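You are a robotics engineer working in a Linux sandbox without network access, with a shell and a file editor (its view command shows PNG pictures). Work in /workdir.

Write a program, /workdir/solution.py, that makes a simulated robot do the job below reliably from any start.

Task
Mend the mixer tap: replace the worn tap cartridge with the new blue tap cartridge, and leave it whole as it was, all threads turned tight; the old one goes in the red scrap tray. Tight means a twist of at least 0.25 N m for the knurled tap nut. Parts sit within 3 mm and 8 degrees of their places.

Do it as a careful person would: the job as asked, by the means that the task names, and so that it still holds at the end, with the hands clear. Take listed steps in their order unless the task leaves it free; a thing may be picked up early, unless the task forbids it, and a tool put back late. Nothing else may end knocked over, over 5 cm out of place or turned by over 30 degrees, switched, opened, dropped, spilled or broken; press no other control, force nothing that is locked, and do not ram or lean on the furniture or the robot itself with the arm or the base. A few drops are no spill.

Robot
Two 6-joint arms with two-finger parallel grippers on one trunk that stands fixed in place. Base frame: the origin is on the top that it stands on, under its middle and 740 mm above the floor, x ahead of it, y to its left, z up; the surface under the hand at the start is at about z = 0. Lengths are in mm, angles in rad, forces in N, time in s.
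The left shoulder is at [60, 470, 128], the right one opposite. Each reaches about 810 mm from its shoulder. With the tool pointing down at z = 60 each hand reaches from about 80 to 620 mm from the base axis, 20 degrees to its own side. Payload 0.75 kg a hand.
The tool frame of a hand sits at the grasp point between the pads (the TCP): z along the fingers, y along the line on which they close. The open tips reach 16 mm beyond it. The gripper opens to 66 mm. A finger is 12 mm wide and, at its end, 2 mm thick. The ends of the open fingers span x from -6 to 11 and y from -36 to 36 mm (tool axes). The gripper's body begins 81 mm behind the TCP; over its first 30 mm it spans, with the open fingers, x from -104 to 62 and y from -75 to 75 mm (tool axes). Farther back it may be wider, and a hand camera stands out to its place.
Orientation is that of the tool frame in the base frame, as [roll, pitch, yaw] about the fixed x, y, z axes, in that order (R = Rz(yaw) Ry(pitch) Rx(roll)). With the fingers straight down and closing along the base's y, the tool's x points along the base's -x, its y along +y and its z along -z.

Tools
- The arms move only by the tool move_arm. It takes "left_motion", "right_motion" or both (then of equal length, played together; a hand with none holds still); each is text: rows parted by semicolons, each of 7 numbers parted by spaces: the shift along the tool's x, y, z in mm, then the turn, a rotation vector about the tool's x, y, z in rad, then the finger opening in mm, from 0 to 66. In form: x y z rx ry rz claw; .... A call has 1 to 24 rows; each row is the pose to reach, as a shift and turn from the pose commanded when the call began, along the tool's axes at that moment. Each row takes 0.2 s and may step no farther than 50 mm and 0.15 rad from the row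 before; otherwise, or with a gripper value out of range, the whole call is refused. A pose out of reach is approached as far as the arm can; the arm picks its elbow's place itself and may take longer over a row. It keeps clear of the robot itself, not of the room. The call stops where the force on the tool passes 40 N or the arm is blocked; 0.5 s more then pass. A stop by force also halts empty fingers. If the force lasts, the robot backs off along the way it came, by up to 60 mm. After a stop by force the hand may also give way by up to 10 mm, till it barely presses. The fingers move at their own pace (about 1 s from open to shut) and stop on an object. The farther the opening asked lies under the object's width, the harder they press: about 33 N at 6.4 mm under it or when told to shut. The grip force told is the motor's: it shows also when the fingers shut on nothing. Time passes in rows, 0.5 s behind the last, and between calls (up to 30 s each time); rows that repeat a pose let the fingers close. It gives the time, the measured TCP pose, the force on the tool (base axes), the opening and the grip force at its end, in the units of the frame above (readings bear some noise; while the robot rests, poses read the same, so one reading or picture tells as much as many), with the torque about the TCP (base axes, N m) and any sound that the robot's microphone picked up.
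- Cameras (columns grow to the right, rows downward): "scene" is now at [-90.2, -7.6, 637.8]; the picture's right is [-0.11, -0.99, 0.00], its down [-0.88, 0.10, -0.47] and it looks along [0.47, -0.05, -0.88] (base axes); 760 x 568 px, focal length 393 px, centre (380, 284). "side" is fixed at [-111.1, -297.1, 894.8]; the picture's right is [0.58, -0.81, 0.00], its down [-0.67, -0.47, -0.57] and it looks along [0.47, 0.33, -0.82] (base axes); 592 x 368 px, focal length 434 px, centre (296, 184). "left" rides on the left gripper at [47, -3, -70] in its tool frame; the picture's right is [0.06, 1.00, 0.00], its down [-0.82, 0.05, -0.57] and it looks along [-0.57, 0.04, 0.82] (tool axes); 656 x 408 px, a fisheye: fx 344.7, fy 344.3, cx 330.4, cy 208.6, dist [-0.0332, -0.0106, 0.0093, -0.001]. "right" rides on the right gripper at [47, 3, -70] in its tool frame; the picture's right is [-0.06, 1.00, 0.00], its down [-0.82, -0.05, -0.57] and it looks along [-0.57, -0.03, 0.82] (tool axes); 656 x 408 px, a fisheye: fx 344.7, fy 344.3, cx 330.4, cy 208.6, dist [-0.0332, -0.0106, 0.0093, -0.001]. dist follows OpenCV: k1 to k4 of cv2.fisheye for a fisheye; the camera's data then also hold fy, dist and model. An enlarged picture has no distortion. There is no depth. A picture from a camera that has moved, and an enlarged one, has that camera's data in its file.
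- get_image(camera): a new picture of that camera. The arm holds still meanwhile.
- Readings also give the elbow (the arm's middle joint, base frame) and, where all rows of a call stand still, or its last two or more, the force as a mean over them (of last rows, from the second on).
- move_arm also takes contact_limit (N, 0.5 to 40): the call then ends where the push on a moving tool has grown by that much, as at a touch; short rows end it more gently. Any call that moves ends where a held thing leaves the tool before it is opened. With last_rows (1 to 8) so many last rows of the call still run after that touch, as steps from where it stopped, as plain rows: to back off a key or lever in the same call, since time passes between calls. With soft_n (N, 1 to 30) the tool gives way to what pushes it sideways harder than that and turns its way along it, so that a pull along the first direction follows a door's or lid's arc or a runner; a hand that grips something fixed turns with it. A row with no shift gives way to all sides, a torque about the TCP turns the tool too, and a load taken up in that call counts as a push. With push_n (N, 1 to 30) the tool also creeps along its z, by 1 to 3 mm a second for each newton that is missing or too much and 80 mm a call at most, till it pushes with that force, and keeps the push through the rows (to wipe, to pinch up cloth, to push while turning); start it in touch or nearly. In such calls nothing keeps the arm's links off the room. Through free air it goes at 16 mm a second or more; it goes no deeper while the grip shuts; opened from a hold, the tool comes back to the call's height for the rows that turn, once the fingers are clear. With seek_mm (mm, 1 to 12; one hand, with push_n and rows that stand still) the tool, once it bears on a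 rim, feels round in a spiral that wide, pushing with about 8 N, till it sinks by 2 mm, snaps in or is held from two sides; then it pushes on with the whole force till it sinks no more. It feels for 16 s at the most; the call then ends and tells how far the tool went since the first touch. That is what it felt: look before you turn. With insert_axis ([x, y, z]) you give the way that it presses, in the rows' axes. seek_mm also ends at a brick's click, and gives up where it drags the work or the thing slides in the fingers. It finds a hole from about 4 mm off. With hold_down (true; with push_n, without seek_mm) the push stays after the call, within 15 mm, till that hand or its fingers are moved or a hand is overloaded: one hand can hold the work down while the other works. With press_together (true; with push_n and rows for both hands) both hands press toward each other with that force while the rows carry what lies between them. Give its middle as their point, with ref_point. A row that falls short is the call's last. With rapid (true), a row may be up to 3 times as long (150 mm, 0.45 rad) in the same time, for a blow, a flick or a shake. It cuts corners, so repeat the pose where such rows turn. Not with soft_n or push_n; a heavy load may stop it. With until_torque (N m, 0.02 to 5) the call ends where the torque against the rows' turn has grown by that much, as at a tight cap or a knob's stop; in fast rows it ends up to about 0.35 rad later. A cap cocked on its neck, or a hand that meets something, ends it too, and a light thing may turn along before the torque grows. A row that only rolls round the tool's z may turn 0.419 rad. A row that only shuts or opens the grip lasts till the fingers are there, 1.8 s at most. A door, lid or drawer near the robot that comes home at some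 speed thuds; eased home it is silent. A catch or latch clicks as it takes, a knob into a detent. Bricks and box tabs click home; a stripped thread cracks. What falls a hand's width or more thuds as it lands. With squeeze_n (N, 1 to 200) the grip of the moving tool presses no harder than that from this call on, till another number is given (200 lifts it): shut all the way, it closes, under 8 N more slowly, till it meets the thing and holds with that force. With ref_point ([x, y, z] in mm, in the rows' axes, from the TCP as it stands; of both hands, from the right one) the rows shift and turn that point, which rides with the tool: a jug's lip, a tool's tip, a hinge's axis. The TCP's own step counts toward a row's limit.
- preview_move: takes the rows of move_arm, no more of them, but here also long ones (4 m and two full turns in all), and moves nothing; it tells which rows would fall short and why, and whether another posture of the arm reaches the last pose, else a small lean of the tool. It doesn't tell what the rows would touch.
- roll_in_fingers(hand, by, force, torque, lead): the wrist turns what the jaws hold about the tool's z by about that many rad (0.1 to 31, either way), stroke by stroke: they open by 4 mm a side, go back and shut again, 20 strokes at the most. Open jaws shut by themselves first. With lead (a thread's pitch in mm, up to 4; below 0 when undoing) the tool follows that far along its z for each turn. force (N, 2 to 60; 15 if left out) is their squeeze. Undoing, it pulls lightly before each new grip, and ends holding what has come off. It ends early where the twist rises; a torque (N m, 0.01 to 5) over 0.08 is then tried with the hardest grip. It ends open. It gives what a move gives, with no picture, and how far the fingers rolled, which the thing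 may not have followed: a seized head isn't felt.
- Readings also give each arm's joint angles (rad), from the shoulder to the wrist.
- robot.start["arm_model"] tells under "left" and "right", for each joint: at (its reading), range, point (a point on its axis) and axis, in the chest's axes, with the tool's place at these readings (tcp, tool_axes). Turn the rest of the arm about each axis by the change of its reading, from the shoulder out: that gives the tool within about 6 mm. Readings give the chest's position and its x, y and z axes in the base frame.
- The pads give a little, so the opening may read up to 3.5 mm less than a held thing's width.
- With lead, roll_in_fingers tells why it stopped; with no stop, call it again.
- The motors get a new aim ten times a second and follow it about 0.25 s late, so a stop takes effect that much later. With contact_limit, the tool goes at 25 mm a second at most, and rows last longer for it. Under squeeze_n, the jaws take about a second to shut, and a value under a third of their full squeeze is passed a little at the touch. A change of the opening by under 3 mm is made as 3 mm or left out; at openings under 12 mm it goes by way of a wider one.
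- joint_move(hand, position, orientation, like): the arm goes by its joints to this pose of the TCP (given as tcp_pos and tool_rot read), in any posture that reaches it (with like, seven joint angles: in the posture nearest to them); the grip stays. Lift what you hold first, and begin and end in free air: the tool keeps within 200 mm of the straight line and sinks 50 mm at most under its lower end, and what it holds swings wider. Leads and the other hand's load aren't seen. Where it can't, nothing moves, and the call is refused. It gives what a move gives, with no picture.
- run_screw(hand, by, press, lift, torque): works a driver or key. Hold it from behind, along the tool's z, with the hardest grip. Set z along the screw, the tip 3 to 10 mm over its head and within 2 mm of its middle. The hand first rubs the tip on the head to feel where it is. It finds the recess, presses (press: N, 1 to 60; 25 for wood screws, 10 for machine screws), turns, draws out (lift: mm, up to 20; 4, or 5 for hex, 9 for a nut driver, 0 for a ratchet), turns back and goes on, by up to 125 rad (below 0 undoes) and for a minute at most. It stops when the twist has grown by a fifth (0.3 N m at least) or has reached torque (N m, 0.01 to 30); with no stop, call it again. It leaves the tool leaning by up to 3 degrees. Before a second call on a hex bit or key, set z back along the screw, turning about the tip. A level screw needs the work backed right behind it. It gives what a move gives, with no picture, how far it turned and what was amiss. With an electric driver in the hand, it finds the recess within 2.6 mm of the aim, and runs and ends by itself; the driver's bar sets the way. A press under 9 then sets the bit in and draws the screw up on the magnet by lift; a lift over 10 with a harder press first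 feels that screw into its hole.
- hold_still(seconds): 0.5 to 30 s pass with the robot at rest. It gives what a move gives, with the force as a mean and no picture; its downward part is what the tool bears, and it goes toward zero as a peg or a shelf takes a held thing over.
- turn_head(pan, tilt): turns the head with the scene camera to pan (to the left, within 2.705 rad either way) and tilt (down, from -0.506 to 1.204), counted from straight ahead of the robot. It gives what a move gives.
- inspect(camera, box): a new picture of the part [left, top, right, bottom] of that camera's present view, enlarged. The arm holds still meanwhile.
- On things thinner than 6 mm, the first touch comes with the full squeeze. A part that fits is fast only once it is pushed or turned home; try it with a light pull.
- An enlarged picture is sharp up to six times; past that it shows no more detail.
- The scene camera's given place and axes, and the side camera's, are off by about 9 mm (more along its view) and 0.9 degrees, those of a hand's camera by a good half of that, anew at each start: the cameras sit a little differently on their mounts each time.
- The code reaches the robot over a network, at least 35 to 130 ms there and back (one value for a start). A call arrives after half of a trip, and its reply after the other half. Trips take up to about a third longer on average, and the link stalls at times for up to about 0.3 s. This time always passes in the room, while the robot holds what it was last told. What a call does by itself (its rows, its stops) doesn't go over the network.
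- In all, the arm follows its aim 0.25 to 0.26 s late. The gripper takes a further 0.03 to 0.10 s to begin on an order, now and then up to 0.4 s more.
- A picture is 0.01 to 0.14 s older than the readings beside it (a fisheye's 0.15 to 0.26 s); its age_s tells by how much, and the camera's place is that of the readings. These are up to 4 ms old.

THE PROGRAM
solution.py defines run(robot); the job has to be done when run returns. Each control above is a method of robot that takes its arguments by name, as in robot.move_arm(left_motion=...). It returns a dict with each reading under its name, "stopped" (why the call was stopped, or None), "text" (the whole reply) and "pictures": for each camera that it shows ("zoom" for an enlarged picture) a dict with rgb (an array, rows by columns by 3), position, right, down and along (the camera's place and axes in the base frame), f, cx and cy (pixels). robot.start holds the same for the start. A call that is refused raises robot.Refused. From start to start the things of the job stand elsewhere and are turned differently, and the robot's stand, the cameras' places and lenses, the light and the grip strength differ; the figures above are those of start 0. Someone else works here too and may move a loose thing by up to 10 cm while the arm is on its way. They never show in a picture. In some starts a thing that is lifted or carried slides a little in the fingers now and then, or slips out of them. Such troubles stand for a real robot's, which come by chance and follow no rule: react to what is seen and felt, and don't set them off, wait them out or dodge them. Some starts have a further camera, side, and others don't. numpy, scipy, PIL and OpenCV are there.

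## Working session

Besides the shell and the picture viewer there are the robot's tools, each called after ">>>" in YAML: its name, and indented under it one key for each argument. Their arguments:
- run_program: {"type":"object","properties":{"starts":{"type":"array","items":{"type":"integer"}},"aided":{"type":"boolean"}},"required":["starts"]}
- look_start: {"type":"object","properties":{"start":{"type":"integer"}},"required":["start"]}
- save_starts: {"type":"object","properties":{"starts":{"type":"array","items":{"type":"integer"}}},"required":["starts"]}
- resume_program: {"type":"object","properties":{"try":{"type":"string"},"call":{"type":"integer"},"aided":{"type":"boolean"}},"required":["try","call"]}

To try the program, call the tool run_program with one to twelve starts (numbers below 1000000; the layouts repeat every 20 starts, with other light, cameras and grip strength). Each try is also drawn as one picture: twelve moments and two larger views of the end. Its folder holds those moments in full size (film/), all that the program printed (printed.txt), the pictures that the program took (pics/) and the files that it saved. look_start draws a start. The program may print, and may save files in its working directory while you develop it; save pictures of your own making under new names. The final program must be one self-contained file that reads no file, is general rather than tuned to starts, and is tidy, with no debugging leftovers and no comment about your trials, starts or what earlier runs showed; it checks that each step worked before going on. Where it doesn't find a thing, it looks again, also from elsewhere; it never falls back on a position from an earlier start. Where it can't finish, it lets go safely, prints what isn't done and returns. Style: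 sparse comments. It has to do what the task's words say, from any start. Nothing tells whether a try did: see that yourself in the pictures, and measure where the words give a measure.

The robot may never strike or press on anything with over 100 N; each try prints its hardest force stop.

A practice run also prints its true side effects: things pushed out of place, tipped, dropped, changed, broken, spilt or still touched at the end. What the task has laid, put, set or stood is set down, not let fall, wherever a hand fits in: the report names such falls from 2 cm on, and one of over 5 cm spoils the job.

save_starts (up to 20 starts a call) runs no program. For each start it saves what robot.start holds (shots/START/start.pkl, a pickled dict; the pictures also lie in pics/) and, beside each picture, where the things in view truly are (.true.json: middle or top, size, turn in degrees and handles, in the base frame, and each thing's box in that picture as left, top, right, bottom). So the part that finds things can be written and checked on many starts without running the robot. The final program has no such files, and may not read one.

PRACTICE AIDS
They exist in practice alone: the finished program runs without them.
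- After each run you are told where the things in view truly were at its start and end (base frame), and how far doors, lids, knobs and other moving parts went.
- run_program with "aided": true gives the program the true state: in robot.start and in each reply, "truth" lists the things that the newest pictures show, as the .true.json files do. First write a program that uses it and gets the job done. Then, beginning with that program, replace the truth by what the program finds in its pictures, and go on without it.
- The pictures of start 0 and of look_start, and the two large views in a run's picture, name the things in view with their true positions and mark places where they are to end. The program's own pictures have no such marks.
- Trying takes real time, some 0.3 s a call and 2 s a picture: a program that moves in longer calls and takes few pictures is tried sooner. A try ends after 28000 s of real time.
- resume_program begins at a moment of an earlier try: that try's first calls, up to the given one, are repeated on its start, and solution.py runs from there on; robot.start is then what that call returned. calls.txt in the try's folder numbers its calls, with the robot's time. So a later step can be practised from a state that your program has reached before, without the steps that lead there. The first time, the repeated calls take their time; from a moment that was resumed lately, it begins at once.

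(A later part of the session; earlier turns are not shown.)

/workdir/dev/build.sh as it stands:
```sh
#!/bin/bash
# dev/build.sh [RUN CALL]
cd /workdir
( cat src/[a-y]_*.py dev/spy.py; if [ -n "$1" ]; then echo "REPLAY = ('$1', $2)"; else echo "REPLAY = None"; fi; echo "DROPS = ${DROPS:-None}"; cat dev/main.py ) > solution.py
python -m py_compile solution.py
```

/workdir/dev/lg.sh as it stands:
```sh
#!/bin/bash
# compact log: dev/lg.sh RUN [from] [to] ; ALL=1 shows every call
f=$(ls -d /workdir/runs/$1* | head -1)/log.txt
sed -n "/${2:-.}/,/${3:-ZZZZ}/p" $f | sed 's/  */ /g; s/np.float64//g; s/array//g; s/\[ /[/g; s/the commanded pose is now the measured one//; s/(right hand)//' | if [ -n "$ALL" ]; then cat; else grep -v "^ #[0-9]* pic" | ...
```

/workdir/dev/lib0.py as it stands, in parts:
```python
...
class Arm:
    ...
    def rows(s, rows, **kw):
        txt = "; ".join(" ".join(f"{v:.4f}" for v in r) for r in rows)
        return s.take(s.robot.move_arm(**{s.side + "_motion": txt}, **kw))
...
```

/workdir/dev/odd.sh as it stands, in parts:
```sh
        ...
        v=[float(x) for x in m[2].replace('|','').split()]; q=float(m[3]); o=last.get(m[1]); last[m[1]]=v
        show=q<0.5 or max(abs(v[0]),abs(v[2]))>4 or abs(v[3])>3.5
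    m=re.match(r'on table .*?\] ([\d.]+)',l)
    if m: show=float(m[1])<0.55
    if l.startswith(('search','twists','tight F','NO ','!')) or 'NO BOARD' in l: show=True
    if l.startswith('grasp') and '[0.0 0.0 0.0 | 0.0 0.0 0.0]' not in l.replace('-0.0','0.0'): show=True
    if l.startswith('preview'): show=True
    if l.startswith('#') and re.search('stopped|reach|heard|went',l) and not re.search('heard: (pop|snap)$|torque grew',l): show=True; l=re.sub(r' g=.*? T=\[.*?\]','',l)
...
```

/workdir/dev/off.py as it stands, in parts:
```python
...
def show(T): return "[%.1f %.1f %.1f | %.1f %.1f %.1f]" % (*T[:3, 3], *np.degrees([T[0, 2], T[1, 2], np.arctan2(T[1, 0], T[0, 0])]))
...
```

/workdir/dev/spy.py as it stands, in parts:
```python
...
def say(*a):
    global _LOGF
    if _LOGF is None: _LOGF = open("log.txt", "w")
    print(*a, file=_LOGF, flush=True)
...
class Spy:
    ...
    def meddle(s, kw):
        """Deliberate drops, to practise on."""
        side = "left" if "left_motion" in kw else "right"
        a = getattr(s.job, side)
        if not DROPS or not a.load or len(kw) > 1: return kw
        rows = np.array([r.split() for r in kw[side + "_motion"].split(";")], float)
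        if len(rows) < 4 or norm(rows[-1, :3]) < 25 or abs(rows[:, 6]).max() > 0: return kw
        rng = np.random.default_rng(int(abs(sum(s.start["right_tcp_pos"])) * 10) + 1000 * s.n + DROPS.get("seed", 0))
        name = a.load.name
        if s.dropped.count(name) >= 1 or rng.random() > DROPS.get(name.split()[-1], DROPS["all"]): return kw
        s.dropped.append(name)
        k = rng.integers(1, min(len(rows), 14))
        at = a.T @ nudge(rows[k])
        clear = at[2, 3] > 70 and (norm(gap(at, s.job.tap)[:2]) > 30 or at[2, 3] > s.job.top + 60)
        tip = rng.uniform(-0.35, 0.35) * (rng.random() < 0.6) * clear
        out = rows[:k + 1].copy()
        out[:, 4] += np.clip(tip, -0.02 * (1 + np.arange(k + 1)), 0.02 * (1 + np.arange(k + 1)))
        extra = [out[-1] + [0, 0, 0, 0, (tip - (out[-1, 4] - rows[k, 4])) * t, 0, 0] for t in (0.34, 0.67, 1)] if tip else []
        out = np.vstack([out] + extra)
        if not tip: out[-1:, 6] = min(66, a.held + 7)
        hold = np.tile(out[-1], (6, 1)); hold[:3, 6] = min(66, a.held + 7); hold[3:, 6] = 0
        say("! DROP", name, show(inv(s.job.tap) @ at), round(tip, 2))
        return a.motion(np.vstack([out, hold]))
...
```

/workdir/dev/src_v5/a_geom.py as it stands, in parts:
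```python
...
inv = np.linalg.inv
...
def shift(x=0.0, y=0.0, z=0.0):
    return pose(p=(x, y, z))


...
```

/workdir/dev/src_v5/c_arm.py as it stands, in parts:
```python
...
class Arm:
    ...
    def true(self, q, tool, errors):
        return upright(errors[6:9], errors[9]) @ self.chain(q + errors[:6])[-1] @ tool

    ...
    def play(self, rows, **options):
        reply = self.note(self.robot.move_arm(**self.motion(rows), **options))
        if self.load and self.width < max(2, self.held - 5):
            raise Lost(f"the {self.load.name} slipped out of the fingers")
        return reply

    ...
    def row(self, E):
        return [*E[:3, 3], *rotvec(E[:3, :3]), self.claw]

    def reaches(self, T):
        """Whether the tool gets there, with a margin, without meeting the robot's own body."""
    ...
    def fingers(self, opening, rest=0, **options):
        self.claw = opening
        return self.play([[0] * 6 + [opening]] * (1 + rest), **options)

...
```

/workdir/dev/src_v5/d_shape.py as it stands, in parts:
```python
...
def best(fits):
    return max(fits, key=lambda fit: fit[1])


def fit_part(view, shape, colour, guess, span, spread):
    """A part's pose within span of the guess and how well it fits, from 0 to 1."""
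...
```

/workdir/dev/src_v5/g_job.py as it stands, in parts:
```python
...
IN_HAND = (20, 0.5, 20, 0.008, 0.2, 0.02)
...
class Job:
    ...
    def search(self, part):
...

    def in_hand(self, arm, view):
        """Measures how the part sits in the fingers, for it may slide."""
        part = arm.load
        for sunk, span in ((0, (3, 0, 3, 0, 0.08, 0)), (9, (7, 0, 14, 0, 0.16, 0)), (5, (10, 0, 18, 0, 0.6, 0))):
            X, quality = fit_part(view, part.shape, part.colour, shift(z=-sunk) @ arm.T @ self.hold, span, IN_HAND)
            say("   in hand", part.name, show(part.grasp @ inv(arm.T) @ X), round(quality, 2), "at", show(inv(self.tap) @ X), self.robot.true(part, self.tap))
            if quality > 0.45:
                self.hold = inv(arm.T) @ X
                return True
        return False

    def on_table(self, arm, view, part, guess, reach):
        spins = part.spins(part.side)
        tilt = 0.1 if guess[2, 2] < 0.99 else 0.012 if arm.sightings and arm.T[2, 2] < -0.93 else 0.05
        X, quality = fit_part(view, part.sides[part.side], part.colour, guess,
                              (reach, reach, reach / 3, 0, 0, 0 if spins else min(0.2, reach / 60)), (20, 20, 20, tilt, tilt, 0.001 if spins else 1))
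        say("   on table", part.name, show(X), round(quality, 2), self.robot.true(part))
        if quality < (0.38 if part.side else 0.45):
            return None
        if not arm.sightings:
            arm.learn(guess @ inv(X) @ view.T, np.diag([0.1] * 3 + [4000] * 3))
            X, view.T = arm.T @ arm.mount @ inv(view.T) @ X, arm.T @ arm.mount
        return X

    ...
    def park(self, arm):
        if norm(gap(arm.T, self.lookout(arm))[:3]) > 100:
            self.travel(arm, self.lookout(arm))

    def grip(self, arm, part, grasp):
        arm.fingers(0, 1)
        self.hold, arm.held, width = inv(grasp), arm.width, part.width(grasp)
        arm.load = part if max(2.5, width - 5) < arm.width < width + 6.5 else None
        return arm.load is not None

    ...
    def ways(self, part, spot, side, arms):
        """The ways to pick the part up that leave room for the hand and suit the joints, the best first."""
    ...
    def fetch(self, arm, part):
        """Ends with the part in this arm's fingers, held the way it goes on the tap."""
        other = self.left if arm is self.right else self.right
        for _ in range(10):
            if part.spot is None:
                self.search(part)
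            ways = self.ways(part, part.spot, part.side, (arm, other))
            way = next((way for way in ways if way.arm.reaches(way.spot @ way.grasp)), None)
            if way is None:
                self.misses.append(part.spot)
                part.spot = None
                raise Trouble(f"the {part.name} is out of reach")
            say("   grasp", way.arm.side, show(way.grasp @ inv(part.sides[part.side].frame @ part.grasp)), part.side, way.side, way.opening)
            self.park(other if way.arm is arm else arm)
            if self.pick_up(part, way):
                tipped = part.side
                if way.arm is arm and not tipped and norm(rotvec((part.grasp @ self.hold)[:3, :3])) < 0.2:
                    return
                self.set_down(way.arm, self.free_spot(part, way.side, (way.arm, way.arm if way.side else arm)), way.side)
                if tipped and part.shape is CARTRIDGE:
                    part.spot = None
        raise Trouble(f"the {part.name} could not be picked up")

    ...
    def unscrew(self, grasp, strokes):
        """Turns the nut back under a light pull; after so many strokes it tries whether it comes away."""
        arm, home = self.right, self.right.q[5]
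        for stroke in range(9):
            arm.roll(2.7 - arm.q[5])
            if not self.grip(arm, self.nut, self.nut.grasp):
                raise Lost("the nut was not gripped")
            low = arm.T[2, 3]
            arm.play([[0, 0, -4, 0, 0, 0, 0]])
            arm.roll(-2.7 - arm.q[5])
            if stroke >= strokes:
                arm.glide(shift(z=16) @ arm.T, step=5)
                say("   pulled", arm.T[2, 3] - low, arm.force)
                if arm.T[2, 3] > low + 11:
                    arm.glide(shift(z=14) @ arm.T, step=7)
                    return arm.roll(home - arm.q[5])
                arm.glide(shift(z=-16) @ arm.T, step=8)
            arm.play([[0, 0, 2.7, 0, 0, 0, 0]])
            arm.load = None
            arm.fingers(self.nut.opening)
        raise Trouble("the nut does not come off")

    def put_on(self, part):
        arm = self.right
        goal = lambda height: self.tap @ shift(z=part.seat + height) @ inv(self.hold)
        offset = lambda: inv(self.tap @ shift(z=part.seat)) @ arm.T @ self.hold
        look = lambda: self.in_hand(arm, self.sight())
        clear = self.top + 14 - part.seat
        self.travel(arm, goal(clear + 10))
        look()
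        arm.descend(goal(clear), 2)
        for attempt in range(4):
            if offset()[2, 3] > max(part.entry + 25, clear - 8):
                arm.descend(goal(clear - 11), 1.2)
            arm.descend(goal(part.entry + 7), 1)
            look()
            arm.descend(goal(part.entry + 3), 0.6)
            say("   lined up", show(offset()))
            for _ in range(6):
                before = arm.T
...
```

```bash
cd /workdir && ALL=1 W=520 dev/lg.sh 019_start14 "#157 " "#170 "; grep -h "pulled" runs/01[689]*/log.txt | awk '{printf "%.1f ", $2}'; echo; grep -c pulled runs/01[689]*/log.txt | tr '\n' ' ' | sed 's/runs.//g; s/.log.txt//g'
```

```text
 #157 t=208.8 r 14 [0. 0. 0. 0. 0. -5.4 0. ] p=[347.0, -150.4, 141.5] w=48.6 g=32.8 F=[-1.4, -0.4, -0.2] T=[0.08, -0.1, 0.03] 
 #158 t=210.6 r 6 [-0.46 -0.64 -15.97 0. -0. -0. 0. ] p=[346.7, -152.7, 150.4] w=48.6 g=32.7 F=[-0.9, 0.6, -4.2] T=[0.17, -0.06, 0.01] 
 pulled 10.84523829928608 [-0.9 0.6 -4.2]
 #159 t=211.6 r 2 [0.7 0.51 15.96 -0. 0. 0. 0. ] p=[348.5, -149.9, 147.3] w=48.6 g=33.2 F=[1.8, 3.9, 8.3] T=[-0.13, 0.06, 0.04] 
 #160 t=212.4 r 1 [0. 0. 2.7 0. 0. 0. 0. ] p=[348.4, -150.3, 143.8] w=48.6 g=32.9 F=[0.9, 0.1, 0.9] T=[-0.07, 0.09, -0.02] 
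 #161 t=213.5 r 1 [0. 0. 0. 0. 0. 0. 65.] p=[349.0, -150.9, 143.2] w=64.8 g=0.2 F=[-1.0, -1.0, -0.8] T=[0.08, 0.02, -0.01] 
 #162 t=216.9 r 14 [0. 0. 0. 0. 0. 5.4 65. ] p=[349.3, -150.8, 142.8] w=64.8 g=0.2 F=[0.6, 2.9, 1.8] T=[-0.12, 0.04, 0.02] 
 #163 t=218.3 r 2 [0. 0. 0. 0. 0. 0. 0.] p=[347.9, -150.5, 143.0] w=49.0 g=33.2 F=[-0.8, 0.1, 3.2] T=[-0.1, 0.17, 0.05] 
 #164 t=219.1 r 1 [0. 0. -4. 0. 0. 0. 0.] p=[347.9, -150.5, 143.0] w=49.0 g=33.1 F=[-0.1, 0.9, -2.6] T=[0.07, -0.04, 0.08] 
 #165 t=221.2 r 14 [0. 0. 0. 0. 0. -5.4 0. ] p=[381.9, -149.8, 151.0] w=11.2 g=0.1 F=[4.7, 2.5, 1.7] T=[-0.16, 0.4, -0.08] stopped in row 7 : the force on the tool passed its limit at 58 N (the readings are from after the stop); 
! RECOVER nut the nut slipped out of the fingers [34.0 0.6 150.5 | 4.2 2.6 -177.6]
 #166 t=223.0 r 2 [0. 0. 0. 0. 0. 0. 66.] p=[375.5, -149.4, 147.8] w=65.5 g=0.0 F=[1.2, 1.1, 1.4] T=[0.08, 0.03, 0.03] 
 #167 t=224.0 r 2 [-6.52 -0.1 -3.06 -0.01 -0.02 -0.05 66. ] p=[377.6, -151.0, 147.6] w=65.5 g=0.1 F=[-2.8, -1.2, -0.6] T=[-0.02, 0.14, -0.04] 
 #168 t=226.8 r 11 [-3.7 7.18 -102.87 -0. 0. -0.02 66. ] p=[378.4, -150.9, 247.1] w=65.5 g=0.1 F=[-3.1, -2.4, -3.6] T=[0.06, -0.09, -0.02] 
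 #169 t=228.1 r 3 [30.89 2.18 -0.98 0.03 0.06 0.04 66. ] p=[351.4, -149.0, 246.1] w=65.5 g=0.1 F=[5.0, 6.1, 2.3] T=[0.07, -0.13, 0.01] 
 #170 pic {'camera': 'right', 'box': [110, 0, 550, 240]}
11.4 12.2 14.9 9.9 10.3 9.9 9.5 10.3 11.3 10.8 10.0 9.3 11.8 11.2 11.8 12.9 12.6 12.3 13.0 13.4 10.5 10.2 10.8 11.0 12.3 12.4 12.3 
016_start0:1 016_start2:1 016_start3:1 016_start4:0 016_start5:6 016_start6:4 018_start10:1 018_start11:1 018_start3:0 018_start4:0 018_start8:2 018_start9:1 019_start12:1 019_start13:1 019_start14:4 019_start15:1 019_start16:1 019_start17:1 
```

```bash
cd /workdir && python - <<'P'
def sub(f,a,b):
    s=open(f).read(); assert s.count(a)==1,(f,a,s.count(a)); open(f,'w').write(s.replace(a,b))
G='src/g_job.py'
sub(G,'''        arm.fingers(0, 1)
        self.hold, arm.held, width = inv(grasp), arm.width, part.width(grasp)
''','''        """Asks the fingers no farther shut than their full force needs."""
        width = part.width(grasp)
        arm.fingers(width - 10 if width > 22 else 0, 1)
        self.hold, arm.held = inv(grasp), arm.width
''')
sub(G,'''            arm.play([[0, 0, -4, 0, 0, 0, 0]])''','''            arm.play([arm.row(shift(z=-4))])''')
sub(G,'''            arm.play([[0, 0, 2.7, 0, 0, 0, 0]])''','''            arm.play([arm.row(shift(z=2.7))])''')
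sub(G,'''                if arm.T[2, 3] > low + 11:''','''                if arm.T[2, 3] > low + 6.5 and arm.force[2] > -15:''')
sub(G,'''            ways = self.ways(part, part.spot, part.side, (arm, other))
            way = next((way for way in ways if way.arm.reaches(way.spot @ way.grasp)), None)
            if way is None:
''','''            for way in self.ways(part, part.spot, part.side, (arm, other)):
                self.park(other if way.arm is arm else arm)
                if way.arm.reaches(way.spot @ way.grasp):
                    break
            else:
''')
sub(G,'''            self.park(other if way.arm is arm else arm)
            if self.pick_up''','''            if self.pick_up''')
sub('src/c_arm.py','self.width < max(2, self.held - 5):','self.width < max(self.claw + 2, self.held - 5):')
s=open('dev/spy.py').read()
s=s.replace('or abs(rows[:, 6]).max() > 0: return kw','or rows[:, 6].max() > a.held - 3: return kw').replace('hold[3:, 6] = 0','hold[3:, 6] = a.claw')
open('dev/spy.py','w').write(s)
P
grep -n "claw" src/g_job.py; dev/build.sh
```

```text
287:        points = np.vstack([hand_points(arm.claw)] + ([apply(self.hold, arm.load.shape.points)] if arm.load else []))
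369:        part.spot, arm.claw = None, way.opening
427:        arm.claw = part.opening
635:            arm.claw = 66
```

>>> run_program:
  starts: [19,20,21,22,23,24,25,26,27,28,29,30]
  aided: true

```text
start 19: the program ran to its end; ended at 733 s after 584 calls; force stops 0; side effects: none; picture: runs/020_start19/film.png
truly, at the start (base frame, mm): blue tap cartridge middle [186.0, -234.0, 40.0], turned 33.0 degrees; chrome dome middle [250.0, -50.0, 131.0], turned -90.0 degrees; mixer lever middle [216.0, -50.0, 178.0], turned -90.0 degrees; red scrap tray top [220.0, 280.0, 4.0], turned -90.0 degrees; mixer tap leaflet middle [503.0, -92.0, 133.0], turned -84.0 degrees; red scrap tray middle [220.0, 280.0, 13.0], turned -90.0 degrees
truly, at the end (base frame, mm): blue tap cartridge middle [248.0, -49.0, 140.0], turned -89.0 degrees; chrome dome middle [250.0, -50.0, 131.0], turned -90.0 degrees; mixer lever middle [216.0, -50.0, 178.0], turned -90.0 degrees; worn tap cartridge middle [221.0, 291.0, 44.0], turned 91.0 degrees; red scrap tray top [220.0, 280.0, 4.0], turned -90.0 degrees; red scrap tray middle [220.0, 280.0, 13.0], turned -90.0 degrees; mixer tap leaflet middle [503.0, -92.0, 133.0], turned -84.0 degrees
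The tap is mended and the worn cartridge is in the tray.
calls 584

start 20: the program ran to its end; ended at 597 s after 502 calls; force stops 0; side effects: none; picture: runs/020_start20/film.png
truly, at the start (base frame, mm): blue tap cartridge middle [213.0, -172.0, 40.0], turned -172.0 degrees; chrome dome middle [350.0, -150.0, 131.0], turned -90.0 degrees; mixer lever middle [315.0, -150.0, 178.0], turned -90.0 degrees; red scrap tray top [320.0, 180.0, 4.0], turned -90.0 degrees; red scrap tray middle [320.0, 180.0, 13.0], turned -90.0 degrees; mixer tap leaflet middle [592.0, -28.0, 133.0], turned -107.0 degrees
truly, at the end (base frame, mm): blue tap cartridge middle [348.0, -150.0, 140.0], turned -89.0 degrees; chrome dome middle [350.0, -150.0, 131.0], turned -90.0 degrees; mixer lever middle [316.0, -150.0, 178.0], turned -90.0 degrees; worn tap cartridge middle [318.0, 189.0, 44.0], turned -90.0 degrees; red scrap tray top [320.0, 180.0, 4.0], turned -90.0 degrees; red scrap tray middle [320.0, 180.0, 13.0], turned -90.0 degrees
The tap is mended and the worn cartridge is in the tray.
calls 502

start 21: the program ran to its end; ended at 537 s after 454 calls; force stops 0; side effects: none; picture: runs/020_start21/film.png
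truly, at the start (base frame, mm): blue tap cartridge middle [260.0, -246.0, 40.0], turned 42.0 degrees; chrome dome middle [300.0, -100.0, 131.0], turned -90.0 degrees; mixer lever middle [266.0, -100.0, 178.0], turned -90.0 degrees; red scrap tray top [270.0, 230.0, 4.0], turned -90.0 degrees; mixer tap leaflet middle [497.0, 7.0, 133.0], turned -94.0 degrees; red scrap tray middle [270.0, 230.0, 13.0], turned -90.0 degrees
truly, at the end (base frame, mm): blue tap cartridge middle [298.0, -100.0, 140.0], turned -88.0 degrees; chrome dome middle [300.0, -100.0, 131.0], turned -89.0 degrees; mixer lever middle [266.0, -100.0, 178.0], turned -89.0 degrees; worn tap cartridge middle [260.0, 251.0, 44.0], turned -90.0 degrees; red scrap tray top [270.0, 230.0, 4.0], turned -90.0 degrees; red scrap tray middle [270.0, 230.0, 13.0], turned -90.0 degrees
The tap is mended and the worn cartridge is in the tray.
calls 454

start 22: the program ran to its end; ended at 584 s after 482 calls; force stops 0; side effects: none; picture: runs/020_start22/film.png
truly, at the start (base frame, mm): blue tap cartridge middle [174.0, -222.0, 40.0], turned 169.0 degrees; chrome dome middle [200.0, -100.0, 131.0], turned -90.0 degrees; mixer lever middle [166.0, -100.0, 178.0], turned -90.0 degrees; red scrap tray top [170.0, 230.0, 4.0], turned -90.0 degrees; mixer tap leaflet middle [433.0, -46.0, 133.0], turned -93.0 degrees; red scrap tray middle [170.0, 230.0, 13.0], turned -90.0 degrees
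truly, at the end (base frame, mm): blue tap cartridge middle [198.0, -100.0, 140.0], turned -89.0 degrees; chrome dome middle [200.0, -99.0, 131.0], turned -90.0 degrees; mixer lever middle [166.0, -100.0, 178.0], turned -90.0 degrees; worn tap cartridge middle [155.0, 248.0, 44.0], turned -90.0 degrees; red scrap tray top [170.0, 230.0, 4.0], turned -90.0 degrees; red scrap tray middle [170.0, 230.0, 13.0], turned -90.0 degrees; mixer tap leaflet middle [433.0, -46.0, 133.0], turned -93.0 degrees
The tap is mended and the worn cartridge is in the tray.
calls 482

start 23: the program ran to its end; ended at 585 s after 476 calls; force stops 0; side effects: none; picture: runs/020_start23/film.png
truly, at the start (base frame, mm): blue tap cartridge middle [104.0, -254.0, 40.0], turned -64.0 degrees; chrome dome middle [250.0, -50.0, 131.0], turned -90.0 degrees; mixer lever middle [216.0, -50.0, 178.0], turned -90.0 degrees; red scrap tray top [220.0, 280.0, 4.0], turned -90.0 degrees; mixer tap leaflet middle [471.0, -128.0, 133.0], turned -103.0 degrees; red scrap tray middle [220.0, 280.0, 13.0], turned -90.0 degrees
truly, at the end (base frame, mm): blue tap cartridge middle [248.0, -50.0, 140.0], turned -88.0 degrees; chrome dome middle [251.0, -49.0, 131.0], turned -90.0 degrees; mixer lever middle [216.0, -50.0, 178.0], turned -90.0 degrees; worn tap cartridge middle [216.0, 299.0, 44.0], turned -90.0 degrees; red scrap tray top [220.0, 280.0, 4.0], turned -90.0 degrees; red scrap tray middle [220.0, 280.0, 13.0], turned -90.0 degrees; mixer tap leaflet middle [471.0, -128.0, 133.0], turned -103.0 degrees
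The tap is mended and the worn cartridge is in the tray.
calls 476

start 24: the program ran to its end; ended at 652 s after 504 calls; force stops 0; side effects: none; picture: runs/020_start24/film.png
truly, at the start (base frame, mm): blue tap cartridge middle [119.0, -328.0, 40.0], turned -171.0 degrees; chrome dome middle [250.0, -50.0, 131.0], turned -90.0 degrees; mixer lever middle [215.0, -50.0, 178.0], turned -90.0 degrees; red scrap tray top [220.0, 280.0, 4.0], turned -90.0 degrees; mixer tap leaflet middle [470.0, 3.0, 133.0], turned -88.0 degrees; red scrap tray middle [220.0, 280.0, 13.0], turned -90.0 degrees
truly, at the end (base frame, mm): blue tap cartridge middle [248.0, -50.0, 140.0], turned -89.0 degrees; chrome dome middle [250.0, -50.0, 131.0], turned -90.0 degrees; mixer lever middle [215.0, -50.0, 178.0], turned -90.0 degrees; worn tap cartridge middle [210.0, 290.0, 44.0], turned -90.0 degrees; red scrap tray top [220.0, 280.0, 4.0], turned -90.0 degrees; red scrap tray middle [220.0, 280.0, 13.0], turned -90.0 degrees
The tap is mended and the worn cartridge is in the tray.
calls 504

start 25: the program ran to its end; ended at 639 s after 510 calls; force stops 0; side effects: none; picture: runs/020_start25/film.png
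truly, at the start (base frame, mm): blue tap cartridge middle [127.0, -115.0, 40.0], turned 137.0 degrees; chrome dome middle [250.0, -150.0, 131.0], turned -90.0 degrees; mixer lever middle [215.0, -150.0, 178.0], turned -90.0 degrees; red scrap tray top [220.0, 180.0, 4.0], turned -90.0 degrees; mixer tap leaflet middle [474.0, -280.0, 133.0], turned -100.0 degrees; red scrap tray middle [220.0, 180.0, 13.0], turned -90.0 degrees
truly, at the end (base frame, mm): blue tap cartridge middle [248.0, -150.0, 140.0], turned -89.0 degrees; chrome dome middle [250.0, -150.0, 131.0], turned -90.0 degrees; mixer lever middle [216.0, -150.0, 178.0], turned -90.0 degrees; worn tap cartridge middle [204.0, 189.0, 44.0], turned -91.0 degrees; red scrap tray top [220.0, 180.0, 4.0], turned -90.0 degrees; mixer tap leaflet middle [474.0, -280.0, 133.0], turned -100.0 degrees; red scrap tray middle [220.0, 180.0, 13.0], turned -90.0 degrees
The tap is mended and the worn cartridge is in the tray.
calls 510

start 26: the program ran to its end; ended at 681 s after 526 calls; force stops 0; side effects: none; picture: runs/020_start26/film.png
truly, at the start (base frame, mm): blue tap cartridge middle [178.0, -224.0, 40.0], turned -26.0 degrees; chrome dome middle [200.0, -100.0, 131.0], turned -90.0 degrees; mixer lever middle [166.0, -100.0, 178.0], turned -90.0 degrees; red scrap tray top [170.0, 230.0, 4.0], turned -90.0 degrees; mixer tap leaflet middle [428.0, -59.0, 133.0], turned -83.0 degrees; red scrap tray middle [170.0, 230.0, 13.0], turned -90.0 degrees
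truly, at the end (base frame, mm): blue tap cartridge middle [198.0, -100.0, 140.0], turned -90.0 degrees; chrome dome middle [200.0, -101.0, 131.0], turned -89.0 degrees; mixer lever middle [166.0, -100.0, 178.0], turned -90.0 degrees; worn tap cartridge middle [163.0, 247.0, 44.0], turned -93.0 degrees; red scrap tray top [170.0, 230.0, 4.0], turned -90.0 degrees; red scrap tray middle [170.0, 230.0, 13.0], turned -90.0 degrees; mixer tap leaflet middle [428.0, -59.0, 133.0], turned -83.0 degrees
The tap is mended and the worn cartridge is in the tray.
calls 526

start 27: the program ran to its end; ended at 597 s after 482 calls; force stops 0; side effects: none; picture: runs/020_start27/film.png
truly, at the start (base frame, mm): blue tap cartridge middle [55.0, -275.0, 40.0], turned -77.0 degrees; chrome dome middle [200.0, -100.0, 131.0], turned -90.0 degrees; mixer lever middle [166.0, -100.0, 178.0], turned -90.0 degrees; red scrap tray top [170.0, 230.0, 4.0], turned -90.0 degrees; mixer tap leaflet middle [422.0, 11.0, 133.0], turned -72.0 degrees; red scrap tray middle [170.0, 230.0, 13.0], turned -90.0 degrees
truly, at the end (base frame, mm): blue tap cartridge middle [198.0, -100.0, 140.0], turned -90.0 degrees; chrome dome middle [200.0, -100.0, 131.0], turned -91.0 degrees; mixer lever middle [166.0, -100.0, 178.0], turned -90.0 degrees; worn tap cartridge middle [155.0, 234.0, 44.0], turned -89.0 degrees; red scrap tray top [170.0, 230.0, 4.0], turned -90.0 degrees; red scrap tray middle [170.0, 230.0, 13.0], turned -90.0 degrees
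The tap is mended and the worn cartridge is in the tray.
calls 482

start 28: the program ran to its end; ended at 563 s after 453 calls; force stops 0; side effects: none; picture: runs/020_start28/film.png
truly, at the start (base frame, mm): blue tap cartridge middle [232.0, -306.0, 40.0], turned -105.0 degrees; chrome dome middle [250.0, -50.0, 131.0], turned -90.0 degrees; mixer lever middle [215.0, -50.0, 178.0], turned -90.0 degrees; red scrap tray top [220.0, 280.0, 4.0], turned -90.0 degrees; mixer tap leaflet middle [511.0, -174.0, 133.0], turned -95.0 degrees; red scrap tray middle [220.0, 280.0, 13.0], turned -90.0 degrees
truly, at the end (base frame, mm): blue tap cartridge middle [248.0, -50.0, 140.0], turned -90.0 degrees; chrome dome middle [251.0, -50.0, 131.0], turned -90.0 degrees; mixer lever middle [216.0, -50.0, 178.0], turned -91.0 degrees; worn tap cartridge middle [203.0, 294.0, 44.0], turned -90.0 degrees; red scrap tray top [220.0, 280.0, 4.0], turned -90.0 degrees; red scrap tray middle [220.0, 280.0, 13.0], turned -90.0 degrees; mixer tap leaflet middle [511.0, -174.0, 133.0], turned -95.0 degrees
The tap is mended and the worn cartridge is in the tray.
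calls 453

start 29: the program ran to its end; ended at 567 s after 486 calls; force stops 0; side effects: none; picture: runs/020_start29/film.png
truly, at the start (base frame, mm): blue tap cartridge middle [240.0, -189.0, 40.0], turned 80.0 degrees; chrome dome middle [250.0, -50.0, 131.0], turned -90.0 degrees; mixer lever middle [215.0, -50.0, 178.0], turned -90.0 degrees; red scrap tray top [220.0, 280.0, 4.0], turned -90.0 degrees; mixer tap leaflet middle [496.0, 47.0, 133.0], turned -109.0 degrees; red scrap tray middle [220.0, 280.0, 13.0], turned -90.0 degrees
truly, at the end (base frame, mm): blue tap cartridge middle [248.0, -50.0, 140.0], turned -90.0 degrees; chrome dome middle [251.0, -50.0, 131.0], turned -90.0 degrees; mixer lever middle [216.0, -50.0, 178.0], turned -91.0 degrees; worn tap cartridge middle [214.0, 285.0, 44.0], turned -89.0 degrees; red scrap tray top [220.0, 280.0, 4.0], turned -90.0 degrees; red scrap tray middle [220.0, 280.0, 13.0], turned -90.0 degrees
The tap is mended and the worn cartridge is in the tray.
calls 486

start 30: the program ran to its end; ended at 541 s after 442 calls; force stops 0; side effects: none; picture: runs/020_start30/film.png
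truly, at the start (base frame, mm): blue tap cartridge middle [117.0, -248.0, 40.0], turned 154.0 degrees; chrome dome middle [200.0, -100.0, 131.0], turned -90.0 degrees; mixer lever middle [165.0, -100.0, 178.0], turned -90.0 degrees; red scrap tray top [170.0, 230.0, 4.0], turned -90.0 degrees; mixer tap leaflet middle [422.0, -60.0, 133.0], turned -100.0 degrees; red scrap tray middle [170.0, 230.0, 13.0], turned -90.0 degrees
truly, at the end (base frame, mm): blue tap cartridge middle [198.0, -100.0, 140.0], turned -90.0 degrees; chrome dome middle [199.0, -100.0, 131.0], turned -90.0 degrees; mixer lever middle [165.0, -100.0, 178.0], turned -90.0 degrees; worn tap cartridge middle [161.0, 235.0, 44.0], turned -90.0 degrees; red scrap tray top [170.0, 230.0, 4.0], turned -90.0 degrees; red scrap tray middle [170.0, 230.0, 13.0], turned -90.0 degrees; mixer tap leaflet middle [422.0, -60.0, 133.0], turned -100.0 degrees
The tap is mended and the worn cartridge is in the tray.
calls 442
```

```bash
cd /workdir; cp -r src dev/src_v6; sed -i "s/if l.startswith('preview'): show=True/if l.startswith('preview') and 'body' in l: show=True/; s/show=q<0.5 or max(abs(v\[0\]),abs(v\[2\]))>4 or abs(v\[3\])>3.5/show=q<0.5 or (o is None or abs(o[2]-v[2])+abs(o[0]-v[0])>3) and (max(abs(v[0]),abs(v[2]))>8 or abs(v[3])>5)/; s/ or 'NO BOARD' in l//" dev/odd.sh; for s in 19 20 21 22 23 24 25 26 27 28 29 30; do echo "== $s"; W=165 dev/odd.sh 020_start$s | sed 's/  > \(TAK\|PUT\|SCR\) [a-z]*\( cartridge\)\?//g' | grep -v '^$' | head -24; done
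```

```text
== 19
 on table worn cartridge [104.0 47.5 -13.3 | 1.8 -0.6 0.1] 0.28 TRUE c=127 55 40 foot=0 yaw=0 tilt=0
 search worn cartridge [137.27 57.4 20. ] 0.02 0.80 0.21 [126.3 52.9 0.0 | 0.0 0.0 -179.3] TRUE c=127 55 40 foot=0 yaw=0 tilt=0
 grasp left [0.0 0.0 0.0 | 0.0 0.0 90.0] 0 0 30
 ! stuck [2.2 5.4 21.8 | -0.2 -2.0 0.6]
 ! stuck [1.1 2.0 11.5 | -0.3 -1.1 0.1]
 twists [0. -0.1 0.15 0.38 0.35 0.28 0.24 0.2 0.07 0.17 0.11 0.21 0.29 0.43 0.46] 0.055
 in hand dome [1.9 -0.8 3.0 | -0.5 0.4 -0.0] 0.21 at [29.1 -172.0 21.1 | 1.3 1.7 0.1] TRUE c=36 -168 32 foot=1 yaw=0 tilt=0
 in hand dome [-0.5 1.1 -16.0 | 1.7 -1.3 -0.1] 0.48 at [26.1 -170.5 2.1 | 3.5 0.1 -0.0] TRUE c=36 -168 32 foot=1 yaw=0 tilt=0
 in hand dome [1.0 0.7 -16.8 | -1.4 -1.1 -0.1] 0.46 at [0.3 -0.1 152.4 | -0.4 0.4 -0.1] TRUE c=-1 0 184 foot=153 yaw=0 tilt=1
 on table lever [129.8 -141.0 4.0 | -0.5 0.3 0.9] 0.44 TRUE c=94 -143 7 foot=-13 yaw=0 tilt=11
 search lever [133.42 -152.25 20. ] 0.02 0.25 0.18 0.15 0.13 0.13 [144.1 -146.9 0.0 | 0.0 0.0 0.1] TRUE c=94 -143 7 foot=-13 yaw=0 tilt=11
 search lever [78.11 -143.63 20. ] 0.02 0.64 0.17 0.46 0.26 0.29 [129.4 -144.2 0.0 | 0.0 0.0 1.0] TRUE c=94 -143 7 foot=-13 yaw=0 tilt=11
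 grasp right [1.2 -0.0 0.2 | -22.3 0.0 180.0] 0 0 46.0
 on table lever [130.4 -141.9 2.0 | 0.6 1.6 0.4] 0.54 TRUE c=94 -143 7 foot=-13 yaw=0 tilt=11
 on table lever [289.0 -211.6 2.6 | 0.0 0.0 2.2] 0.53 TRUE c=259 -210 7 foot=-13 yaw=1 tilt=11
 in hand lever [-1.4 0.1 1.5 | 1.8 0.1 0.3] 0.48 at [1.5 -3.1 210.8 | 0.9 -0.4 0.1] TRUE c=-33 -4 220 foot=209 yaw=0 tilt=1
 in hand lever [-0.8 0.2 1.1 | 3.3 0.2 0.6] 0.45 at [0.6 0.6 166.5 | 0.3 -2.1 0.5] TRUE c=-35 0 177 foot=167 yaw=0 tilt=1
== 20
 grasp right [0.0 0.0 0.0 | 0.0 0.0 -90.0] 0 0 30
 grasp right [0.0 0.0 0.0 | 0.0 0.0 90.0] 0 0 30
 on table nut [148.3 -183.8 0.0 | 0.0 0.0 -0.3] 0.0 TRUE c=85 -168 14 foot=0 yaw=-39 tilt=0
 search nut [214.16 -188.61 20. ] 0.02 0.00 0.00 0.00 [231.1 -211.6 0.0 | 0.0 0.0 -0.4] TRUE c=85 -168 14 foot=0 yaw=-39 tilt=0
 search nut [82.31 -166.21 20. ] 0.02 0.80 0.21 0.43 [82.9 -165.7 0.0 | 0.0 0.0 -0.4] TRUE c=85 -168 14 foot=0 yaw=-39 tilt=0
 twists [0. -0.2 0.08 0.35 0.48] 0.04
== 21
 in hand worn cartridge [-5.6 -0.0 -11.0 | 6.7 0.0 -1.5] 0.36 at [-6.5 -1.2 130.6 | 7.0 0.4 -1.4] TRUE c=-1 1 164 foot=124 yaw=0 tilt=1
 in hand worn cartridge [1.4 1.2 -20.2 | 0.4 -0.7 -0.6] 0.64 at [0.4 -0.0 121.3 | 0.7 -0.3 -0.4] TRUE c=-1 1 164 foot=124 yaw=0 tilt=1
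 in hand worn cartridge [-0.5 -0.2 -10.3 | 0.2 0.1 0.2] 0.76 at [-38.8 342.6 16.0 | 0.4 0.7 0.5] TRUE c=-40 351 55 foot=14 yaw=1 tilt=2
 twists [0. -0.18 0.15 0.35 0.42 0.51] 0.055
 ! stuck [0.9 0.6 7.1 | 0.2 -0.3 -0.3]
== 22
 twists [0. -0.14 0.09 0.36 0.45 0.51] 0.055
 on table lever [40.1 -198.0 -2.4 | -0.5 -0.1 0.1] 0.54 TRUE c=-4 -194 7 foot=-13 yaw=2 tilt=11
 ! stuck [2.0 3.3 10.4 | -1.4 -2.8 0.1]
 ! stuck [-0.0 -5.2 10.3 | -0.9 -2.1 0.5]
== 23
 ! stuck [1.6 1.4 22.2 | -1.1 -1.2 0.5]
 ! stuck [1.4 2.1 12.3 | -0.3 -0.9 -0.5]
 twists [0. -0.1 0.21 0.26 0.33 0.37 0.46] 0.05
== 24
 grasp right [21.4 0.0 2.5 | -16.9 0.0 0.0] 0 0 30
 in hand blue cartridge [-21.5 -0.1 3.9 | 17.1 0.2 0.0] 0.71 at [-129.0 -285.0 26.4 | 0.4 1.7 -80.8] TRUE c=-132 -282 66 foot=26 yaw=-81 tilt=1
 on table blue cartridge [153.1 -236.4 3.5 | -0.2 -0.2 -0.1] 0.53 TRUE c=150 -237 40 foot=0 yaw=0 tilt=0
 twists [0. -0.09 0.1 0.37 0.41 0.5 ] 0.05
 ! stuck [0.8 0.6 7.2 | -0.2 -0.2 -0.0]
 on table lever [139.7 -176.2 -0.7 | 2.0 0.5 -0.4] 0.5 TRUE c=104 -177 7 foot=-13 yaw=1 tilt=11
 ! stuck [1.4 2.7 12.1 | -2.5 -2.1 -0.2]
 in hand lever [0.7 -0.5 1.6 | 0.5 1.5 -1.0] 0.47 at [1.2 -0.5 165.8 | -0.1 -2.6 -0.1] TRUE c=-35 0 177 foot=166 yaw=0 tilt=1
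== 25
 grasp right [0.0 0.0 0.0 | 0.0 0.0 90.0] 0 0 17.0
 ! stuck [1.4 2.7 12.2 | -0.4 -1.4 0.1]
 twists [0. -0.05 0.2 0.26 0.11 0.14 0.14 0.31 0.35 0.41 0.44 0.49] 0.035
== 26
 grasp right [0.0 0.0 0.0 | 0.0 0.0 -90.0] 0 0 30
 ! stuck [1.3 5.0 23.4 | -0.4 -2.0 0.7]
 twists [0. -0.14 0.08 0.4 0.48] 0.05
 on table ring [132.3 -273.1 12.8 | -0.0 -0.0 -1.1] 0.0 TRUE c=79 -292 5 foot=0 yaw=0 tilt=0
 search ring [70.96 -282.61 20. ] 0.02 0.75 0.25 [75.5 -288.9 0.0 | 0.0 0.0 -0.9] TRUE c=79 -292 5 foot=0 yaw=0 tilt=0
 preview 11 right hand would fall short: row 11 (row 11: the arm would meet the robot's body; short by 5.0 mm and 0.0 rad; no clear posture reaches the last pose from
== 27
 twists [0. -0.16 0.1 0.32 0.43 0.45 0.54] 0.045
 ! stuck [0.1 1.3 7.9 | -0.2 -0.5 -0.0]
 in hand dome [1.2 -0.4 0.5 | 0.4 0.7 0.0] 0.47 at [0.1 0.3 99.6 | 0.2 -0.3 -0.5] TRUE c=0 0 131 foot=100 yaw=-1 tilt=0
 ! stuck [-0.9 -0.1 10.7 | -6.5 -2.2 -0.5]
== 28
 twists [0. -0.12 0.1 0.36 0.39 0.47] 0.060000000000000005
== 29
 ! stuck [0.7 1.5 7.4 | -0.4 -0.9 -0.3]
 twists [0. -0.14 0.06 0.35 0.32 0.25 0.22 0.13 0.25 0.3 0.41 0.43 0.56] 0.05
== 30
 twists [0. -0.12 0.1 0.38 0.42 0.5 ] 0.045
```

```bash
cd /workdir && cat > dev/w8.py <<'P'
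import glob,re,sys,numpy as np,collections
rows=collections.defaultdict(list)
for f in sorted(sum((glob.glob(f'/workdir/runs/{r}*/log.txt') for r in sys.argv[1:]),[])):
    L=open(f).read().split('\n'); part=None; att=0
    for i,l in enumerate(L):
        if l.startswith('PUT ON'): part=l[7:]; att=0
        if 'lined up' in l:
            v=[float(x) for x in re.search(r'\[(.*?)\]',l)[1].replace('|','').split()]
            P=[];stuck=False
            for m in L[i+1:i+25]:
                if 'pressed' in m: P.append([float(x) for x in re.search(r'\[(.*?)\]',m)[1].replace('|','').split()])
                if '! stuck' in m: stuck=True;break
                if 'SEATED' in m or 'turned' in m: break
            rows[part].append((f.split('/')[3][9:],att,stuck,v,P)); att+=1
for k,R in rows.items():
    print(k,len(R),'stuck',sum(r[2] for r in R),'mean drift',np.round(np.mean([np.array(r[4][0][:2])-r[3][:2] for r in R if r[1]==0],0),1))
    for r in R:
        if r[2]: print('   ',r[0],r[1],r[3][:5],'->',r[4][0][:5],r[4][-1][:3])
P
python dev/w8.py 019 020; ALL=1 W=200 dev/lg.sh 020_start26 "PUT ON blue" "stuck" | tail -16
```

```text
blue cartridge 21 stuck 3 mean drift [0.8 0.9]
    19 0 [0.7, 1.5, 33.8, -0.3, -0.5] -> [3.2, 4.8, 20.8, -0.9, -1.8] [3.5, 5.3, 20.8]
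    23 0 [1.7, 0.2, 33.3, -0.4, -0.2] -> [1.5, 1.6, 22.5, -1.1, -1.5] [1.5, 1.9, 22.1]
    26 0 [-0.4, 0.5, 32.6, 0.1, -0.3] -> [1.6, 5.3, 23.5, -0.7, -2.3] [1.7, 5.7, 23.5]
nut 22 stuck 4 mean drift [0.7 0.6]
    19 0 [0.0, 0.1, 13.3, 0.0, 0.1] -> [1.3, 1.5, 12.3, -0.5, -1.0] [1.3, 1.5, 12.3]
    23 0 [0.1, -0.8, 13.8, 0.1, 0.3] -> [1.5, 2.1, 12.9, -0.5, -0.8] [1.5, 2.1, 12.9]
    25 0 [-0.7, 0.2, 14.5, 0.4, 0.0] -> [1.3, 3.3, 12.4, -0.5, -1.4] [1.4, 3.0, 12.1]
    29 0 [-0.6, -0.8, 16.9, -0.1, 0.0] -> [1.1, 1.3, 7.3, -0.5, -0.8] [1.1, 1.1, 7.0]
ring 21 stuck 3 mean drift [0.2 0.3]
    21 0 [-0.2, 0.2, 12.4, 0.2, 0.1] -> [0.8, 1.1, 7.7, -0.1, -0.2] [0.8, 0.9, 7.4]
    24 0 [0.8, 0.9, 12.3, -0.1, 0.1] -> [0.8, 0.9, 7.8, -0.2, -0.2] [0.8, 0.8, 7.7]
    27 0 [-0.4, -0.2, 14.4, 0.1, 0.2] -> [0.3, 1.5, 7.8, -0.2, -0.5] [0.4, 1.3, 7.5]
dome 19 stuck 1 mean drift [0.3 0.3]
    15 0 [-0.2, -1.1, 48.3, -0.0, -0.1] -> [1.1, 3.0, 43.7, -0.4, -0.9] [1.1, 3.1, 43.7]
lever 23 stuck 5 mean drift [0.9 0.2]
    15 0 [-0.3, 0.1, 16.9, -0.1, 0.1] -> [0.3, 0.3, 11.4, -0.5, -1.5] [0.4, 0.8, 11.3]
    22 0 [0.3, -0.5, 15.2, 0.1, 0.1] -> [2.0, 2.6, 10.7, -1.2, -2.7] [2.3, 3.2, 10.8]
    22 1 [-0.1, -0.3, 17.6, -0.1, -0.0] -> [0.4, -4.9, 10.1, -0.4, -2.2] [0.4, -4.9, 10.1]
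    24 0 [1.0, 1.0, 19.4, -0.3, -0.6] -> [1.8, 2.2, 11.0, -1.0, -2.1] [1.9, 2.7, 11.0]
    27 0 [-0.5, 0.1, 16.6, 0.1, -0.2] -> [0.1, -0.5, 10.1, -0.8, -2.2] [0.1, -0.0, 9.0]
 in hand blue cartridge [0.0 0.1 1.0 | 0.5 -0.1 -0.3] 0.71 at [-0.9 0.2 136.4 | 0.9 0.2 0.4] TRUE c=-2 0 177 foot=136 yaw=1 tilt=1
 #293 t=377.4 r 1 [-0.01 -0.58 2.57 -0. -0.02 0.01 0. ] p=[198.5, -101.8, 203.8] w=7.0 g=33.2 F=[2.4, 5.4, 0.2] T=[-0.14, 0.11, 0.04] 
 #294 t=378.2 r 1 [2.25 -0.32 0.14 -0. 0. -0.01 0. ] p=[196.1, -101.9, 201.5] w=7.0 g=33.1 F=[2.3, 5.4, 0.6] T=[-0.12, 0.12, 0.01] 
 #295 t=379.1 r 1 [0.18 0.07 -3.61 -0.01 -0. -0.01 0. ] p=[195.8, -101.6, 201.8] w=7.0 g=33.8 F=[2.0, 4.8, -1.2] T=[0.16, -0.01, -0.03] 
 #296 t=379.9 r 1 [-0.19 -0.21 -3.32 -0.01 0. -0. 0. ] p=[195.5, -103.3, 203.5] w=7.0 g=33.0 F=[1.7, 2.8, -0.8] T=[-0.04, 0.03, 0.01] 
 #297 t=380.8 r 1 [-0.59 1.46 -0.03 -0.01 -0. 0. 0. ] p=[194.9, -103.1, 204.9] w=7.0 g=33.1 F=[-0.5, 0.5, -2.3] T=[-0.13, 0.02, 0.05] 
 #298 t=381.7 r 1 [-1.2 1.31 -0.02 -0. -0. 0. 0. ] p=[195.9, -101.7, 206.7] w=7.0 g=33.0 F=[-0.3, 0.2, -2.4] T=[-0.15, 0.15, -0.01] 
 lined up [-0.4 0.5 32.6 | 0.1 -0.3 0.1]
 #299 t=383.6 r 6 [0. 0. 0. 0. 0. 0. 0.] {'push_n': 12, 'insert_axis': ([-0.07, -0.03, 1. ])} p=[197.2, -99.4, 197.6] w=7.0 g=33.2 F=[0.2, 0.0, 14.2] T=[-0.32, 0.2, 0.0] 
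 pressed [1.6 5.3 23.5 | -0.7 -2.3 0.4] [0.2 0. 14.2]
 #300 t=385.4 r 6 [0. 0. 0. 0. 0. 0. 0.] {'push_n': 12, 'insert_axis': ([-0.06, -0.06, 1. ])} p=[197.3, -99.4, 197.6] w=7.0 g=32.9 F=[-0.1, 1.1, 13.7] T=[-0.28, 0.21, 0.0] 
 pressed [1.7 5.7 23.5 | -0.7 -2.5 0.4] [-0.1 1.1 13.7]
 #301 pic {'camera': 'right', 'box': [110, 0, 550, 240]}
 sight jump [-0.02 0.11 -0.24] tool [2.7 2.7 194.2 | -1.4 -2.3 0.7]
 in hand blue cartridge [-0.6 -0.5 1.2 | 1.0 0.3 -0.1] 0.66 at [1.3 5.0 123.4 | -0.4 -2.0 0.7] TRUE c=-2 4 165 foot=124 yaw=1 tilt=2
! stuck [1.3 5.0 23.4 | -0.4 -2.0 0.7]
```

```bash
cd /workdir && python - <<'P'
def sub(f,a,b):
    s=open(f).read(); assert s.count(a)==1,(f,a,s.count(a)); open(f,'w').write(s.replace(a,b))
def cut(f,a,b,new):
    s=open(f).read(); i=s.index(a); j=s.index(b,i) if b else len(s); open(f,'w').write(s[:i]+new+s[j:])
G='src/g_job.py'
cut(G,'    def in_hand(','    def on_table(','''    def in_hand(self, arm, view):
        """Measures how the part sits in the fingers, for it may slide."""
        part, fits = arm.load, [(arm.T @ self.hold, 0.38)]
        for sunk, span, doubt in ((0, (3, 0, 3, 0, 0.08, 0), 0), (9, (7, 0, 14, 0, 0.16, 0), 0.04), (5, (10, 0, 18, 0, 0.6, 0), 0.06)):
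            X, quality = fit_part(view, part.shape, part.colour, shift(z=-sunk) @ arm.T @ self.hold, span, IN_HAND)
            fits.append((X, quality - doubt))
            if best(fits)[1] > 0.52:
                break
        self.hold = inv(arm.T) @ best(fits)[0]
        say("   in hand", part.name, show(part.grasp @ self.hold), round(best(fits)[1], 2), "at", show(inv(self.tap) @ best(fits)[0]), self.robot.true(part, self.tap), [round(float(f[1]), 2) for f in fits[1:]])

''')
sub(G,"if quality < (0.38 if part.side else 0.45):","if quality < (0.33 if part.side else 0.4):")
sub(G,"for attempt in range(4):","for attempt in range(6):")
P
DROPS='{"all":0.15}' dev/build.sh
```

```text
(no output)
```

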